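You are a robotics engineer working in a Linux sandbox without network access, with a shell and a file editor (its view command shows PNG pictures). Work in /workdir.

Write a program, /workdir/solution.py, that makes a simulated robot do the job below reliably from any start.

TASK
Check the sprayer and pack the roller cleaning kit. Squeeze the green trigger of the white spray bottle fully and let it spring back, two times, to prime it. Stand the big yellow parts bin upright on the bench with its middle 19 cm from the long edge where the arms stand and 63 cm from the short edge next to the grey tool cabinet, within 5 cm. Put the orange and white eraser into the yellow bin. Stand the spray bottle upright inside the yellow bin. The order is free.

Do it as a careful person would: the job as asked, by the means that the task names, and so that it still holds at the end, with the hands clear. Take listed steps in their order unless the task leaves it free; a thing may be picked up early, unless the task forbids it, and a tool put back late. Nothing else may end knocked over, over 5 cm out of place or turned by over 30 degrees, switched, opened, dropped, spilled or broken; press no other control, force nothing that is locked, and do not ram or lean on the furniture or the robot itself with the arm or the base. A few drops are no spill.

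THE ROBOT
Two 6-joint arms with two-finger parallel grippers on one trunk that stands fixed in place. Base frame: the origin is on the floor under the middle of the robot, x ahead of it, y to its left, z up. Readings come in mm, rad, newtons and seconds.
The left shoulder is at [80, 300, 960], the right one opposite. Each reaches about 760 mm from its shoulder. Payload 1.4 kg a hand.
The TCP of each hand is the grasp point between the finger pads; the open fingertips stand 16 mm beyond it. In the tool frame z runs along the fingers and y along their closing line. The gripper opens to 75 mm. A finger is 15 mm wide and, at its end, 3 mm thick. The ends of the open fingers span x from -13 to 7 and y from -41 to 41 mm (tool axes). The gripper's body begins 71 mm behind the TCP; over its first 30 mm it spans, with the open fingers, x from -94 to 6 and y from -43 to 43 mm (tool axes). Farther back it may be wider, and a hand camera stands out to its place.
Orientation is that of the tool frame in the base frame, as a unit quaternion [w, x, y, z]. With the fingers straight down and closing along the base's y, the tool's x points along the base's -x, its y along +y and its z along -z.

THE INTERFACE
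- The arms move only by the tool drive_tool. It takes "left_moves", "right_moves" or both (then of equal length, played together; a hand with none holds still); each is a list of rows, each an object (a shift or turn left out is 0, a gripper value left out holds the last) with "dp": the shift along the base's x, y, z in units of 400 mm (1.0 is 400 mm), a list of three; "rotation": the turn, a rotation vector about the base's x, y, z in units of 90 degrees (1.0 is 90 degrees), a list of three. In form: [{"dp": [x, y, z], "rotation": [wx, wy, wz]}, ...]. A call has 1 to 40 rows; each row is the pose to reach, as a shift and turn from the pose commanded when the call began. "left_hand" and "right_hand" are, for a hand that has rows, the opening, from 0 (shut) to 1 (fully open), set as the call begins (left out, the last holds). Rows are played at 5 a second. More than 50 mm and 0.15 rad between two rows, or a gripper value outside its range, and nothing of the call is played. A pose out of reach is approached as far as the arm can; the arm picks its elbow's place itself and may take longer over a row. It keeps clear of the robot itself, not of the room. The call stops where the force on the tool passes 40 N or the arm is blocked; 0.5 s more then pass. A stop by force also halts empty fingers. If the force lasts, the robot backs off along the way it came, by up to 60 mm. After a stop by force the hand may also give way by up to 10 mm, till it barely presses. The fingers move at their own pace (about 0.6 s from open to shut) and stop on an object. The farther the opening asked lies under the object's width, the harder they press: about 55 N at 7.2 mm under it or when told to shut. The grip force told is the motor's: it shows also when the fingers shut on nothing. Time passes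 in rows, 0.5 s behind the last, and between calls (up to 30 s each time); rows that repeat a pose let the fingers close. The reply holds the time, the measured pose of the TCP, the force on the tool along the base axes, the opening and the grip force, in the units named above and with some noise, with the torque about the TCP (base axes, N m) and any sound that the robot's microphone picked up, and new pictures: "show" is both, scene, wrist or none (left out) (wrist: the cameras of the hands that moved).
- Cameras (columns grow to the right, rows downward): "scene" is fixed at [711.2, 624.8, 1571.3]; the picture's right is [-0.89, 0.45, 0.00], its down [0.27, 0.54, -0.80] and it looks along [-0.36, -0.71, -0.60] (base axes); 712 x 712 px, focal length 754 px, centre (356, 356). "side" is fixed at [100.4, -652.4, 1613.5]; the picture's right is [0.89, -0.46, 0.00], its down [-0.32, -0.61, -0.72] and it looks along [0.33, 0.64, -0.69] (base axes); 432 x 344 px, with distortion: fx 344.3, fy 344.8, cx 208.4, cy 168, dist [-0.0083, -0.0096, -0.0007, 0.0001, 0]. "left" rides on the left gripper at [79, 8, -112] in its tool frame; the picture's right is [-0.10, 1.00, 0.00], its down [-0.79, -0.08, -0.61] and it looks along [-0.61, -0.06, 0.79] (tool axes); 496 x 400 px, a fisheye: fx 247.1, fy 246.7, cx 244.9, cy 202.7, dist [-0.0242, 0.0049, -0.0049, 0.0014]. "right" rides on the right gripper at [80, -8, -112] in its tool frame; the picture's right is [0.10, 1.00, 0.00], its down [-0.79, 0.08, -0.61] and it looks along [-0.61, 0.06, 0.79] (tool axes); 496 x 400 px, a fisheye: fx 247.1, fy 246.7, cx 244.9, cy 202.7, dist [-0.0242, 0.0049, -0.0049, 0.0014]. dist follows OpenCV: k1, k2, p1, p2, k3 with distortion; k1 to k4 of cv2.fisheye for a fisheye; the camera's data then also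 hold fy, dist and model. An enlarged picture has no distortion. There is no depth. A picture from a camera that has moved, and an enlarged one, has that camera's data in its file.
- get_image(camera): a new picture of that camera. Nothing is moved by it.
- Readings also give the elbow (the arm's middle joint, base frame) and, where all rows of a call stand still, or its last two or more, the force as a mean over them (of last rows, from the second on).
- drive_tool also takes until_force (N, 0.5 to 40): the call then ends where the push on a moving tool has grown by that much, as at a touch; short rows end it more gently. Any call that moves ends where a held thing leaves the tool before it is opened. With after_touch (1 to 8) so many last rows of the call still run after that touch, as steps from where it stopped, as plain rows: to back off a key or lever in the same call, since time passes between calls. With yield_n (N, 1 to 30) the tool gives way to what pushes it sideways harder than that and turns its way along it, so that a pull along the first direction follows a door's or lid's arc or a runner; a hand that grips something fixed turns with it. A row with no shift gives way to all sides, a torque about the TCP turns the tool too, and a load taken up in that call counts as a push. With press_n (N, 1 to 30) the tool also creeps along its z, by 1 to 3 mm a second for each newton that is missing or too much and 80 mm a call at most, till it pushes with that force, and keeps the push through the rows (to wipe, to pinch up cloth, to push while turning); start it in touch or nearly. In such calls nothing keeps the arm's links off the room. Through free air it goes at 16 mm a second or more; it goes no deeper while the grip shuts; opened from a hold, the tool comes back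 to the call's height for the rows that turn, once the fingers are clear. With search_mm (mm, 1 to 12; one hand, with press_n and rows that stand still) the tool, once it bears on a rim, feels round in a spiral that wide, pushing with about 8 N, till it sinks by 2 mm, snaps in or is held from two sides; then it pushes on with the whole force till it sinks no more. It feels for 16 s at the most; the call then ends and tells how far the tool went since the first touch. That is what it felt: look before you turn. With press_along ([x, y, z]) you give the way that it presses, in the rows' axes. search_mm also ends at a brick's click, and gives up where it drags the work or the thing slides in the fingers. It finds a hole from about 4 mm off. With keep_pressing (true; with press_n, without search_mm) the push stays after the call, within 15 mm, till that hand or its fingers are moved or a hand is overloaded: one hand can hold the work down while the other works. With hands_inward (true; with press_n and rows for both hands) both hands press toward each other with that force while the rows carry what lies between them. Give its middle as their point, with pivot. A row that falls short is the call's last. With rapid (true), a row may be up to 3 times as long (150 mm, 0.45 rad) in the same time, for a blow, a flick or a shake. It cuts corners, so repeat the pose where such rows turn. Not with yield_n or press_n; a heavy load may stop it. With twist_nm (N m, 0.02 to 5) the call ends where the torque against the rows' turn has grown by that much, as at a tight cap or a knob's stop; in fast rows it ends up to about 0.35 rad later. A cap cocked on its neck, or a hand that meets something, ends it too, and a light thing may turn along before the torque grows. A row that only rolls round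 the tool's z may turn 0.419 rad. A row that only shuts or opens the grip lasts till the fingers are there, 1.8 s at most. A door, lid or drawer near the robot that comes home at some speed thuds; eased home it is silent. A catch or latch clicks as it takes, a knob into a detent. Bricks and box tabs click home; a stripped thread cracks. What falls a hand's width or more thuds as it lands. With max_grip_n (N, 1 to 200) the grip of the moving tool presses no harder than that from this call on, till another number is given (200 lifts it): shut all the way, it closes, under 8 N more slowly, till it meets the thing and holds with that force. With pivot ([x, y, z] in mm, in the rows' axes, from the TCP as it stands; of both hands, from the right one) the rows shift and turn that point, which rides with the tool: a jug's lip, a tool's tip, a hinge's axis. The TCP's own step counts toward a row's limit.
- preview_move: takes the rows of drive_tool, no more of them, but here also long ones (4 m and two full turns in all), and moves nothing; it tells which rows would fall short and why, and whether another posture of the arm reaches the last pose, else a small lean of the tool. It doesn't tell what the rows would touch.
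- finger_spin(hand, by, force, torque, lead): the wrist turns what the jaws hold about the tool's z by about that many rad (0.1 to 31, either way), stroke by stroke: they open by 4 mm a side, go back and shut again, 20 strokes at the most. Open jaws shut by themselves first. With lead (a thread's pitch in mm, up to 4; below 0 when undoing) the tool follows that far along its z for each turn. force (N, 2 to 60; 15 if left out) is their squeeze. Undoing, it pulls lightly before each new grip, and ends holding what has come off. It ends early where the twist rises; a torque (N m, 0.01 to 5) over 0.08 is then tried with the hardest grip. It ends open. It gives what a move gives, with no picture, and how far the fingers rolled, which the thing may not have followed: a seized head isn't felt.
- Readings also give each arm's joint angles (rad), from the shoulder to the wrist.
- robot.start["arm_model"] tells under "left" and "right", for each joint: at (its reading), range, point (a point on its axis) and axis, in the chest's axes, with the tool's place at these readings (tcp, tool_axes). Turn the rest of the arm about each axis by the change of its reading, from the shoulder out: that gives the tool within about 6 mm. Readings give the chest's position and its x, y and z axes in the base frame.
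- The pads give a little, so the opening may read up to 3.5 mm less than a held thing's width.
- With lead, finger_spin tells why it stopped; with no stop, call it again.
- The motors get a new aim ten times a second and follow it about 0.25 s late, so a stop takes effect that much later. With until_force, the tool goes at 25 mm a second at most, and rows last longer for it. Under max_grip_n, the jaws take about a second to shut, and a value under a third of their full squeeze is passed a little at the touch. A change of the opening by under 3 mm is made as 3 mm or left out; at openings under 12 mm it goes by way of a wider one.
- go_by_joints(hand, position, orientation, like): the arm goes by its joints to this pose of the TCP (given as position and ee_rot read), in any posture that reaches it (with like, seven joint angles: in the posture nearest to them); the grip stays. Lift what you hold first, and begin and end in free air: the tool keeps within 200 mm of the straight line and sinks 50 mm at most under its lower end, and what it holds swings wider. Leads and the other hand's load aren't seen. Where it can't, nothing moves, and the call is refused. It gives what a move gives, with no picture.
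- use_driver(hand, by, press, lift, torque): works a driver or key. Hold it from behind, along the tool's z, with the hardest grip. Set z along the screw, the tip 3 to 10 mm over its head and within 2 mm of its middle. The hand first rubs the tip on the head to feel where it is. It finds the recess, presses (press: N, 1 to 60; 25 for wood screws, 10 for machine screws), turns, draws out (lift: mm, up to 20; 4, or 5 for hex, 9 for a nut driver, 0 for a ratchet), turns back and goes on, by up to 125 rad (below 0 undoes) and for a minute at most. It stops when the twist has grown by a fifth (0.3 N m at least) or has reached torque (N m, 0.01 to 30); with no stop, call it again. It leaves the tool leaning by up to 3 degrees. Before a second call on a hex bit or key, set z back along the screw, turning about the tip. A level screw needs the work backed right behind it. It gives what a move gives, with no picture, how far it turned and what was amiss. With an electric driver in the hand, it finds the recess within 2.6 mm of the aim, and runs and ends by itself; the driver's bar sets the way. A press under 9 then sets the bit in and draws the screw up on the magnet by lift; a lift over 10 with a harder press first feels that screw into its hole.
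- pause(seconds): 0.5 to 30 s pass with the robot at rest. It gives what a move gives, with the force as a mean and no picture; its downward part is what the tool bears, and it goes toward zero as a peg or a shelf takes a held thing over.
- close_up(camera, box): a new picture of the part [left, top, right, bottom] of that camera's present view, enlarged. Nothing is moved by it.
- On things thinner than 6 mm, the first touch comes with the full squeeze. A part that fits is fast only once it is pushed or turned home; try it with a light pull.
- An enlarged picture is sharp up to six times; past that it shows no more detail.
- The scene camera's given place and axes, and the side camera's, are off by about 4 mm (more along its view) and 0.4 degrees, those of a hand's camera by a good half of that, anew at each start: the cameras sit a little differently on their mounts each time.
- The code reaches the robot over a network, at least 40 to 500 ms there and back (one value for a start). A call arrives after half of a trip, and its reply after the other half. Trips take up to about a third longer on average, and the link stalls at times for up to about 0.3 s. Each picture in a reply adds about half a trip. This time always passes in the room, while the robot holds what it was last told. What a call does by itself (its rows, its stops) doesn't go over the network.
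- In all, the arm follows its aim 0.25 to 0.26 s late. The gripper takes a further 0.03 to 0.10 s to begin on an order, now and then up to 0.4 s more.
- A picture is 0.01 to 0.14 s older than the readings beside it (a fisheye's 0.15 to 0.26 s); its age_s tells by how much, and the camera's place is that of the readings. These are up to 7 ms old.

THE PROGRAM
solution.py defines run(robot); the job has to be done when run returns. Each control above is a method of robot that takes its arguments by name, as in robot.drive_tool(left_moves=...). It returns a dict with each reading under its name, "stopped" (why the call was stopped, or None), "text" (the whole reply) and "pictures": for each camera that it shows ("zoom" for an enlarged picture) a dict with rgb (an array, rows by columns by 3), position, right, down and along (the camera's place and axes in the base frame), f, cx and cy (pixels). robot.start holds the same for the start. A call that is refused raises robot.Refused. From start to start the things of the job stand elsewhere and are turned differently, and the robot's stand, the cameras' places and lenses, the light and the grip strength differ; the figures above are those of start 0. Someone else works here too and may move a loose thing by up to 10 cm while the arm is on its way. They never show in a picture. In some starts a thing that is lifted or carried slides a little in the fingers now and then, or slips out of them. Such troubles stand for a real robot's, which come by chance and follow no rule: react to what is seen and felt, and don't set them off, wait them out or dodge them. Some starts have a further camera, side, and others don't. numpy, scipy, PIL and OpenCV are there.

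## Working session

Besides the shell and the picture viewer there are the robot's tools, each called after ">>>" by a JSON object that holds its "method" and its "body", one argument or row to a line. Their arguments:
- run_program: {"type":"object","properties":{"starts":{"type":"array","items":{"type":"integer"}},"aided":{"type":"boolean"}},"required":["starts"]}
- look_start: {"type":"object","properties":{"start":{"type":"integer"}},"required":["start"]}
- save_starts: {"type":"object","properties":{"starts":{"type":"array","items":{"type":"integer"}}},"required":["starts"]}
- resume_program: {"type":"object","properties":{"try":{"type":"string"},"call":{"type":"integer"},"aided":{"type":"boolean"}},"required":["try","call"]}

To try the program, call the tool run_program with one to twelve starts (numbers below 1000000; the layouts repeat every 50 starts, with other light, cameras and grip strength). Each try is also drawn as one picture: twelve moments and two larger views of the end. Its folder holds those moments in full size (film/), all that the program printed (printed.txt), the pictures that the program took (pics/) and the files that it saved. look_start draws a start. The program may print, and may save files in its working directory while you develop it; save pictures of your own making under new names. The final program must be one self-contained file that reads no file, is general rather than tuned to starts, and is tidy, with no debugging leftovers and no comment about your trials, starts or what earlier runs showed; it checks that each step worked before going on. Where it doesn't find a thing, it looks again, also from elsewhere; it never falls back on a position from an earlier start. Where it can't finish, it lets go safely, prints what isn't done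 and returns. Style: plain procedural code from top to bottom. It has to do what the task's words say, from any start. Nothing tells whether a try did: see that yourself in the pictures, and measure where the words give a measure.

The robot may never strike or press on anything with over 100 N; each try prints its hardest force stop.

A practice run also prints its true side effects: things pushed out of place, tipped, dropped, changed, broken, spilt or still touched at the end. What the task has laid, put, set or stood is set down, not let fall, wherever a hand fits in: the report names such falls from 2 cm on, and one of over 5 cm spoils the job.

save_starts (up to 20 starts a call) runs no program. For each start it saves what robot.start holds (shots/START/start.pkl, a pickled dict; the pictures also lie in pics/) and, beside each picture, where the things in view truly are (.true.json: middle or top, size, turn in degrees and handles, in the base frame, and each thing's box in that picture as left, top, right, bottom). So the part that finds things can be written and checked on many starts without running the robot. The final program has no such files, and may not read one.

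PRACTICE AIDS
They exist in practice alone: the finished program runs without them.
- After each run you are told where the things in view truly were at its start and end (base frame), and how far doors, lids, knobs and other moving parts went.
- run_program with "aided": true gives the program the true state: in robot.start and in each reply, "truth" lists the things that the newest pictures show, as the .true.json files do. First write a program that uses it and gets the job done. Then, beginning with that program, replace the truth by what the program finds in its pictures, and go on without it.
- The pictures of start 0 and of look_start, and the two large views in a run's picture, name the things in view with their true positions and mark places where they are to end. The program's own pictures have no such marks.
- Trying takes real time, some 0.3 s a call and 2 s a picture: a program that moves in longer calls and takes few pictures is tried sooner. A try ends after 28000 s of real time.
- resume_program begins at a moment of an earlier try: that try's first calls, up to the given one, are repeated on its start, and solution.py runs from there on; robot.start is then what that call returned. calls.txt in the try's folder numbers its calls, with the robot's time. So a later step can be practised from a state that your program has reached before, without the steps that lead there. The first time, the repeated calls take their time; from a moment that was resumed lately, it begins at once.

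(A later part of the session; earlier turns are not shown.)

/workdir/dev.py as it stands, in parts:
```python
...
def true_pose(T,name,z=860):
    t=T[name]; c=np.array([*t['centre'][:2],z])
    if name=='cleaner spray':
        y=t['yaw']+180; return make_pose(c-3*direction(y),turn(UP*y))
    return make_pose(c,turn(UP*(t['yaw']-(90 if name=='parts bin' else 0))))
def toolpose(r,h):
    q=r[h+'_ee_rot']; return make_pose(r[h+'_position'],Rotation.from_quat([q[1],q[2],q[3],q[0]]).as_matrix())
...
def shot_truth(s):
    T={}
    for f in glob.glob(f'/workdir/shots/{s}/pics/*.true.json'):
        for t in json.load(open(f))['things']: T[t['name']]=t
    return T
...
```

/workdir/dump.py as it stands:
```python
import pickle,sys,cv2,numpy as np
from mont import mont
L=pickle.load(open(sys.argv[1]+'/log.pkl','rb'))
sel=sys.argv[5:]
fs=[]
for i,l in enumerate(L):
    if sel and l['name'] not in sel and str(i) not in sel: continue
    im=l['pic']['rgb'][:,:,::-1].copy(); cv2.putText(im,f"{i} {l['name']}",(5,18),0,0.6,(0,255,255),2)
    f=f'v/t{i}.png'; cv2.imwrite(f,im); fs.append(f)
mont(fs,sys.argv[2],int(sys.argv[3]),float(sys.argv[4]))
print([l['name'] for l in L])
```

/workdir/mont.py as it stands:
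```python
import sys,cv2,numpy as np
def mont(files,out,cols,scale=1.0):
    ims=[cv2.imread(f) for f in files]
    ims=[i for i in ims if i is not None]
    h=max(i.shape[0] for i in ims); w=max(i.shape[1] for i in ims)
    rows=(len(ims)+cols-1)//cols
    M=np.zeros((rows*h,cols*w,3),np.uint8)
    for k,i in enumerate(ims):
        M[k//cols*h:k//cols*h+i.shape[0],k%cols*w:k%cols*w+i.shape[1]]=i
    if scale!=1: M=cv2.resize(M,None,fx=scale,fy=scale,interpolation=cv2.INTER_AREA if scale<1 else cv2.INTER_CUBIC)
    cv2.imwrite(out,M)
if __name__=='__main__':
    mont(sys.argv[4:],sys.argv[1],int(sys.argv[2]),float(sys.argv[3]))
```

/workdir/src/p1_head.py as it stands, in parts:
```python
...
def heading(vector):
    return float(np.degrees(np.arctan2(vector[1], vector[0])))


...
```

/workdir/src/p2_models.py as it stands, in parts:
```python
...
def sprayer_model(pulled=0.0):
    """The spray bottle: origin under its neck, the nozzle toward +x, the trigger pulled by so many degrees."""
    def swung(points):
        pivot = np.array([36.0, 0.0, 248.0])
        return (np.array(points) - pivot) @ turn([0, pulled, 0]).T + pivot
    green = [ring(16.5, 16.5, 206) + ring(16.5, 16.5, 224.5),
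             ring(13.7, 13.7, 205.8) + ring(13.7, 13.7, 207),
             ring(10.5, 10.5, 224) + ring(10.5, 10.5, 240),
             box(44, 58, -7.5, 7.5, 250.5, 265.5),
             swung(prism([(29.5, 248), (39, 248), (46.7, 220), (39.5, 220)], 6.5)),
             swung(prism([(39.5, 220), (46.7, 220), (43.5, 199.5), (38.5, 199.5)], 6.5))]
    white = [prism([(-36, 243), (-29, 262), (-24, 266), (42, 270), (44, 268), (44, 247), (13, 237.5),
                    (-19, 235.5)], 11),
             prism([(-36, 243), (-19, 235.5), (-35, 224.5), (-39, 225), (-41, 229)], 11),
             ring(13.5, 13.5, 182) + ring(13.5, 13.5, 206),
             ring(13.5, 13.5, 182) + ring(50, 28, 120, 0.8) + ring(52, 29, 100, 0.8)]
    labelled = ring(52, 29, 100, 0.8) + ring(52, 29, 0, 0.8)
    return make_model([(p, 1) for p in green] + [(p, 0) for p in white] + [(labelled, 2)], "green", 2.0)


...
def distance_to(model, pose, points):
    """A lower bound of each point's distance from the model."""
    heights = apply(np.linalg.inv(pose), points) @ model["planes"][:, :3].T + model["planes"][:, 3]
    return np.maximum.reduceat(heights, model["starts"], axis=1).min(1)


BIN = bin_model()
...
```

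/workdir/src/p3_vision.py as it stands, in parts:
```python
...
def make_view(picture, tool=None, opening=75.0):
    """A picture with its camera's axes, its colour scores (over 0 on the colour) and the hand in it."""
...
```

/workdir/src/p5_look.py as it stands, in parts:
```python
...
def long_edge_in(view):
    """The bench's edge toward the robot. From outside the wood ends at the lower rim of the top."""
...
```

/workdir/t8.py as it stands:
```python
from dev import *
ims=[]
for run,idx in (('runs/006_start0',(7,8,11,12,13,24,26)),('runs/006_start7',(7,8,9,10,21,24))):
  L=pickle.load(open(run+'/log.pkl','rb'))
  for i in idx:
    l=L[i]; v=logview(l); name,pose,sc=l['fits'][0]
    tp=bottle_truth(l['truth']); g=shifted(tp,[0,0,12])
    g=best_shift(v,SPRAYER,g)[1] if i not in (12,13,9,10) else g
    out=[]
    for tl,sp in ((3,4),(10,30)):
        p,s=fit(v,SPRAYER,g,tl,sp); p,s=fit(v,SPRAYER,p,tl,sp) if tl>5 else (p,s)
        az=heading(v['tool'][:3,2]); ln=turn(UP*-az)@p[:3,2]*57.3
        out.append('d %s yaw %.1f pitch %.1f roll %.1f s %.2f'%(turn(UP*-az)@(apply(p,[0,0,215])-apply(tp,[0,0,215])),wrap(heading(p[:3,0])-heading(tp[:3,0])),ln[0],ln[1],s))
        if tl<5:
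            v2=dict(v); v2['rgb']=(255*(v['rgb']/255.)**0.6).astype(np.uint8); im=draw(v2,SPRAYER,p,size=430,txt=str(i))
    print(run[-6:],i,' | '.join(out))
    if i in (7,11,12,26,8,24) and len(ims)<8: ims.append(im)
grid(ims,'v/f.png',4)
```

```bash
cd /workdir && cat > t4.py <<'E'
from dev import *
ims=[]
for s in range(20):
    d=pickle.load(open(f'shots/{s}/start.pkl','rb')); T=shot_truth(s)
    k=[n for n in T if 'strip' in n][0]; sx,sy=(T[k].get('centre') or T[k]['top'])[:2]; edge=sx-130
    out=f'{s:2d} edge {edge}'
    for c in ['scene','side','left','right']:
        tool=toolpose(d,c) if c in('left','right') else None
        v=make_view(d['pictures'][c],tool); l=long_edge_in(v)
        if l is None: out+=' | %s none'%c; continue
        y=l[0][1] if tool is None else tool[1,3]
        p=l[0]+l[1]*(y-l[0][1])/l[1][1]
        out+=' | %s %4.0f @%4.0f %5.1f n%3d'%(c,p[0]-edge,y,heading(l[1])-90,l[2])
        if tool is not None: out+=' tcp%4.0f,%3.0f'%(tool[0,3]-edge,tool[2,3]-860)
    e=T['eraser']; eb=true_pose(T,'parts bin')
    print(out,'gap %.0f'%distance_to(BIN,eb,np.array([e['centre']]))[0])
    if s==0: print({n:(t.get('centre') or t.get('top'),t.get('size')) for n,t in T.items() if 'cab' in n or 'bench' in n})
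E
python3 t4.py; python3 dump.py runs/003_start7 v/f.png 4 0.8 right | cut -c1-300
```

```text
 0 edge 330.0 | scene    1 @-107   0.3 n 67 | side    5 @ 351  -0.1 n 78 | left    9 @ 298   1.3 n 55 tcp -23, 25 | right   -0 @-377   0.8 n 55 tcp -38, 24 gap 373
{'workbench front strip': ([460.0, 150.0, 860.0], [1600.0, 240.0])}
 1 edge 380.0 | scene   12 @ 450  -0.3 n 85 | side   15 @ 105  -0.3 n116 | left    4 @ 303   1.9 n 55 tcp  17, 25 | right   -1 @-302  -1.0 n 56 tcp -74, 24 gap 418
 2 edge 380.0 | scene   12 @ -65  -0.0 n 72 | side    5 @ 309  -0.2 n110 | left    1 @ 300   0.2 n 48 tcp  17, 25 | right    8 @-246  -0.3 n 54 tcp -80, 24 gap 275
 3 edge 380.0 | scene    5 @ 134   0.4 n124 | side    4 @-113   0.3 n 56 | left    5 @ 297   0.0 n 54 tcp  18, 25 | right   -2 @-299   0.2 n 54 tcp -74, 24 gap 289
 4 edge 330.0 | scene   -9 @ 190   0.2 n 89 | side   -2 @ 238  -0.0 n 84 | left    9 @ 298   3.8 n 55 tcp -22, 26 | right    3 @-407   4.3 n 49 tcp  49, 26 gap 358
 5 edge 380.0 | scene   34 @  59  -2.1 n 25 | side    2 @ 173  -0.3 n 80 | left    4 @ 301   1.6 n 55 tcp -74, 26 | right   -2 @-408   1.5 n 54 tcp  -5, 26 gap 305
 6 edge 380.0 | scene    1 @  56  -0.1 n 80 | side  -11 @ 104   0.3 n117 | left    7 @ 300   0.6 n 54 tcp -74, 25 | right   -1 @-300   3.0 n 54 tcp -74, 24 gap 238
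 7 edge 380.0 | scene    1 @ 142  -0.0 n120 | side    6 @  40  -0.5 n118 | left   11 @ 301   2.2 n 55 tcp -73, 26 | right   -1 @-300   1.4 n 53 tcp -74, 24 gap 317
 8 edge 380.0 | scene   -3 @ 231   0.1 n110 | side    2 @  70   0.1 n 65 | left    8 @ 300  -2.9 n 55 tcp -74, 26 | right    8 @-410   0.7 n 55 tcp  -0, 26 gap 378
 9 edge 380.0 | scene   -4 @-254   0.0 n 75 | side   -6 @-163   0.0 n 83 | left    5 @ 303   2.4 n 54 tcp  18, 26 | right    6 @-300   0.2 n 54 tcp -73, 24 gap 243
10 edge 380.0 | scene    8 @ 176  -0.8 n103 | side    4 @ 235  -0.0 n 72 | left   11 @ 300  -0.1 n 55 tcp -73, 26 | right    4 @-297  -2.4 n 57 tcp  18, 25 gap 208
11 edge 380.0 | scene   -0 @ 230   0.0 n111 | side   -2 @-110   0.1 n100 | left    3 @ 301  -1.0 n 54 tcp  18, 25 | right    5 @-300  -1.0 n 56 tcp -73, 25 gap 442
12 edge 380.0 | scene   -3 @ 132   0.3 n105 | side    3 @ -26   0.1 n110 | left    5 @ 302  -3.8 n 54 tcp -73, 25 | right    1 @-300   0.1 n 55 tcp -74, 25 gap 464
13 edge 380.0 | scene   -2 @ 365   0.4 n106 | side    4 @  84  -0.3 n106 | left    2 @ 300  -0.2 n 55 tcp -75, 28 | right   -4 @-412   2.8 n 42 tcp   2, 28 gap 428
14 edge 380.0 | scene   -9 @ 188   0.3 n101 | side    2 @ -71  -0.2 n 96 | left   17 @ 300  -3.1 n 55 tcp -72, 26 | right   -3 @-300  -0.9 n 57 tcp -77, 25 gap 452
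15 edge 330.0 | scene    0 @ -54   0.4 n 63 | side    8 @-285   0.3 n 96 | left    3 @ 300  -4.5 n 54 tcp -24, 26 | right    7 @-409   1.8 n 31 tcp  48, 25 gap 310
16 edge 330.0 | scene   -2 @ -61   0.1 n 88 | side   -4 @ 158  -0.0 n144 | left   -5 @ 302  -1.6 n113 tcp -24,173 | right  -11 @-460  -5.0 n 97 tcp -95,174 gap 451
17 edge 380.0 | scene   -6 @ 136   0.2 n101 | side    2 @ 254   0.0 n 79 | left    6 @ 302  -0.5 n 54 tcp -72, 25 | right   -0 @-301  -3.4 n 57 tcp -73, 25 gap 405
18 edge 380.0 | scene    7 @ 170  -0.0 n111 | side   13 @  42  -0.6 n104 | left    4 @ 297  -0.6 n 48 tcp  17, 28 | right   -0 @-298  -1.4 n 56 tcp  15, 26 gap 292
19 edge 330.0 | scene   -4 @ 116  -0.4 n105 | side    1 @  69   0.0 n 94 | left   -1 @ 302  -0.6 n 55 tcp -26, 27 | right    8 @-301  -3.2 n 57 tcp -22, 25 gap 410Traceback (most recent call last):
  File "/workdir/dump.py", line 3, in <module>
    L=pickle.load(open(sys.argv[1]+'/log.pkl','rb'))
                  ~~~~^^^^^^^^^^^^^^^^^^^^^^^^^^^^^
FileNotFoundError: [Errno 2] No such file or directory: 'runs/003_start7/log.pkl'
```

View /workdir/v/f.png

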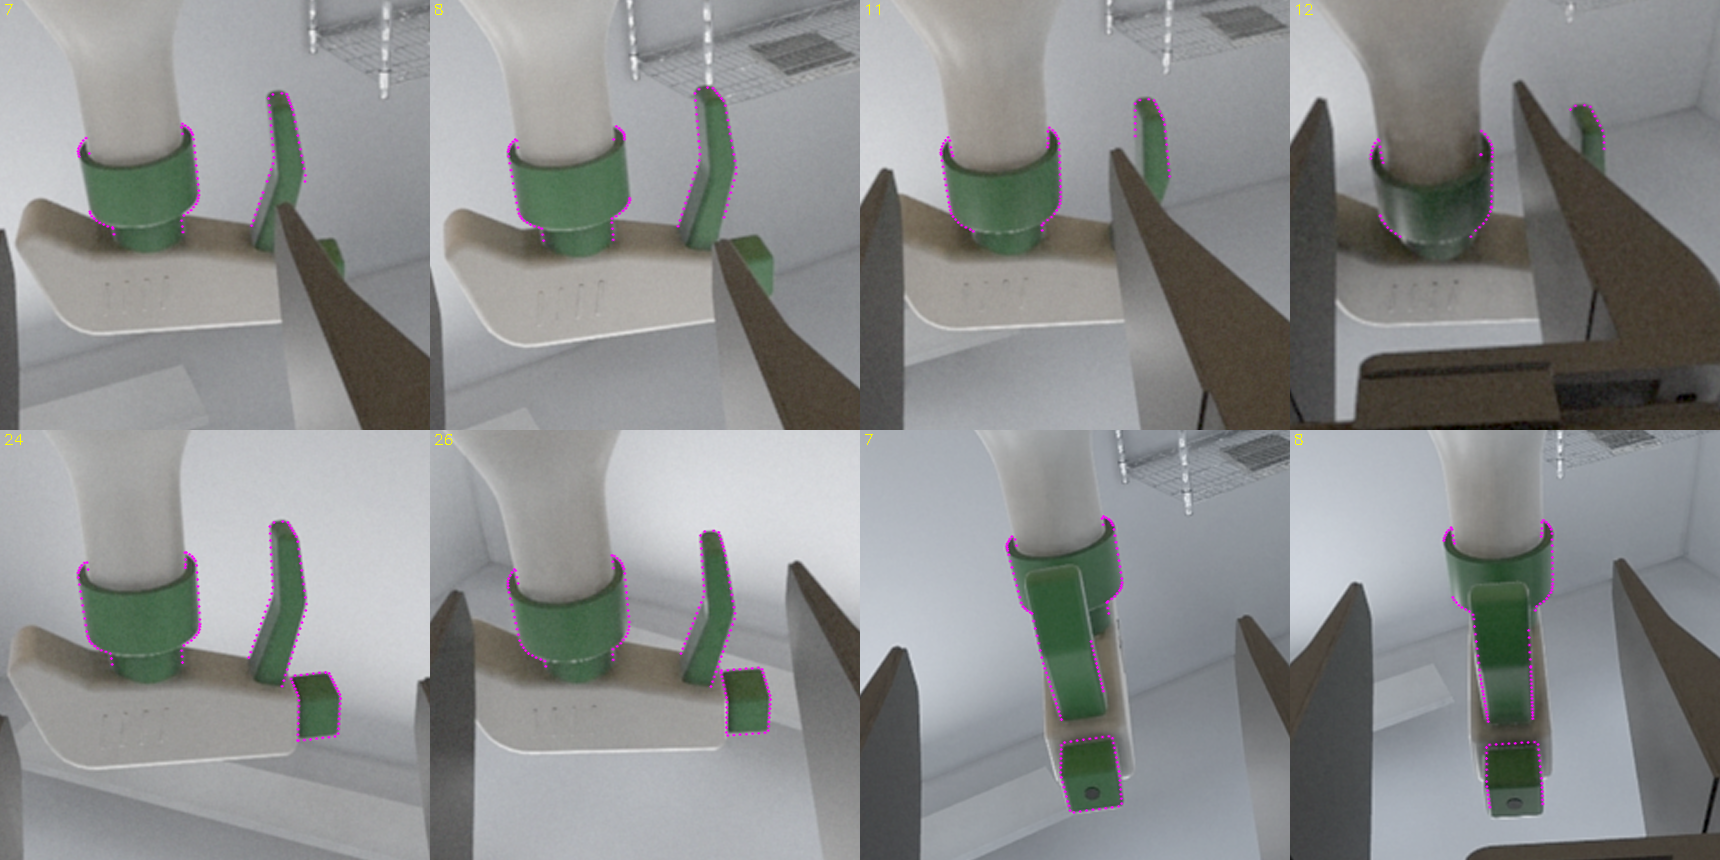

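```bash
cd /workdir && sed -i 's/ring(13.7, 13.7, 205.8) + ring(13.7, 13.7, 207)/ring(13.51, 13.51, 205.99) + ring(13.51, 13.51, 207)/' src/p2_models.py && python3 t8.py | cut -c1-75; ls runs/003_start7/pics | head -30 | tr '\n' ' '; cat e1.py | head -40; python3 mont.py v/g.png 3 0.9 $(for s in 0 1 6 7 8 14; do ls runs/003_start$s/pics/*right.png | sed -n 2p; done)
```

```text
start0 7 d [-8.9  2.8 17.9] yaw -0.2 pitch -0.8 roll 2.8 s 0.83 | d [-8.9  
start0 8 d [-6.6  3.2 16. ] yaw 0.4 pitch -0.2 roll 3.7 s 0.86 | d [-6.5  3
start0 11 d [-6.9  3.8 15.9] yaw -0.1 pitch -0.6 roll 2.7 s 0.81 | d [-6.9 
start0 12 d [-6.4  4.3 15. ] yaw -0.8 pitch -0.9 roll 2.5 s 0.72 | d [-5.9 
start0 13 d [-7.7  4.  14.8] yaw -0.4 pitch 0.0 roll 1.2 s 0.76 | d [-7.3  
start0 24 d [-7.2 -0.1  7. ] yaw -0.1 pitch 1.4 roll -2.7 s 0.90 | d [-7.3 
start0 26 d [-7.2 -2.8  6.9] yaw -1.4 pitch 0.9 roll -2.6 s 0.86 | d [-7.3 
start7 7 d [-2.6  2.  13. ] yaw 0.8 pitch 1.0 roll 5.1 s 0.92 | d [-2.6  2.
start7 8 d [-3.   3.4 12. ] yaw 0.2 pitch 0.6 roll 4.9 s 0.94 | d [-3.   3.
start7 9 d [-3.2  3.3 11.9] yaw 1.1 pitch 0.4 roll 4.2 s 0.84 | d [-3.3  3.
start7 10 d [-6.4  3.2  9.1] yaw 0.3 pitch 2.6 roll 3.5 s 0.90 | d [-8.6  3
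start7 21 d [-2.6  4.1  8. ] yaw -0.6 pitch 0.4 roll 4.6 s 0.92 | d [-2.5  
start7 24 d [-1.   7.8  9.8] yaw -0.4 pitch 0.0 roll 4.4 s 0.90 | d [-0.9  
000_left.json 000_left.png 000_right.json 000_right.png 000_scene.json 000_scene.png 000_side.json 000_side.png 001_zoom.json 001_zoom.png 002_zoom.json 002_zoom.png 003_zoom.json 003_zoom.png 004_zoom.json 004_zoom.png def run(robot):
    T=init(robot)
    c=np.array(T['cleaner spray']['centre']); a=np.radians(T['cleaner spray']['yaw'])
    for h in ['left','right']:
        move(h,pose(h)[0]+[-30,0,130],ori(0,80))
    az=T['cleaner spray']['yaw']-90
    az=(az+90)%180-90
    print('az',az)
    move('left',[340,300,1070],ori(0,45)); snap('left','l45')
    move('left',[380,300,1070],ori(0,10)); snap('left','l10'); zoom_at('scene','hand',[320,300,1080],130)
    move('left',grip=0,hold=4);snap('left','l10c');  zoom_at('scene','handc',[320,300,1080],130)
    move('left',grip=1,hold=4)
    for k,d in enumerate([[0,0,3],[0,0,3],[0,0,3],[0,0,-3],[0,0,-3],[0,0,-3],[0,3,0],[0,3,0],[0,-3,0],[0,-3,0],[3,0,0],[3,0,0],[-3,0,0],[-3,0,0]]):
        move('left',pose('left')[0]+d)
    P=np.array([c[0],c[1],1068])
    for azz,tl,back in [(0,10,120),(-30,10,120),(-30,10,80),(-30,0,80),(-30,25,80),(20,10,80)]:
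        R=ori(azz,tl); move('left',P-R[:,2]*back,R); snap('left',f'b{azz}_{tl}_{back}')
    snap('left','zoom',[148,103,348,303])
    move('left',[340,300,1070],ori(0,45))
    move('right',[390,-560,1000],ori(-30,75)); snap('right','corner_hi')
    move('right',[390,-620,900],ori(-30,85)); snap('right','corner_lo')
    move('right',[390,-560,1040],ori(-30,70))
    move('right',[380,-300,1050],ori(0,70)); snap('right','bin1')
    move('right',[480,-300,1050],ori(0,60)); snap('right','bin2')
    snap('scene','end')
    print(S['r']['text'])Traceback (most recent call last):
  File "/workdir/mont.py", line 13, in <module>
    mont(sys.argv[4:],sys.argv[1],int(sys.argv[2]),float(sys.argv[3]))
    ~~~~^^^^^^^^^^^^^^^^^^^^^^^^^^^^^^^^^^^^^^^^^^^^^^^^^^^^^^^^^^^^^^
  File "/workdir/mont.py", line 5, in mont
    h=max(i.shape[0] for i in ims); w=max(i.shape[1] for i in ims)
ValueError: max() iterable argument is empty
```

View /workdir/v/g.png

```text
The path /workdir/v/g.png does not exist. Please provide a valid path.
```

```bash
cd /workdir && python3 dump.py runs/002_start1 v/g.png 3 1.0 corner_hi corner_lo bin1 | cut -c1-100
```

```text
Traceback (most recent call last):
  File "/workdir/dump.py", line 3, in <module>
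    L=pickle.load(open(sys.argv[1]+'/log.pkl','rb'))
                  ~~~~^^^^^^^^^^^^^^^^^^^^^^^^^^^^^
FileNotFoundError: [Errno 2] No such file or directory: 'runs/002_start1/log.pkl'
```

View /workdir/v/g.png

```text
The path /workdir/v/g.png does not exist. Please provide a valid path.
```

```bash
cd /workdir && ls runs/002_start1 runs/004_start7 | tr '\n' ' '; ls runs/*/log.pkl; python3 dump.py runs/004_start7 v/g.png 3 1.0 corner_hi corner_lo bin1 | cut -c1-100
```

```text
runs/002_start1: pics  runs/004_start7: calls.txt film film.png log.pkl pics printed.txt solution.py runs/004_start7/log.pkl
runs/005_start7/log.pkl
runs/006_start0/log.pkl
runs/006_start7/log.pkl
['l45', 'l10', 'hand', 'l10c', 'handc', 'b0_10_120', 'b-30_10_120', 'b-30_10_80', 'b-30_0_80', 'b-30
```

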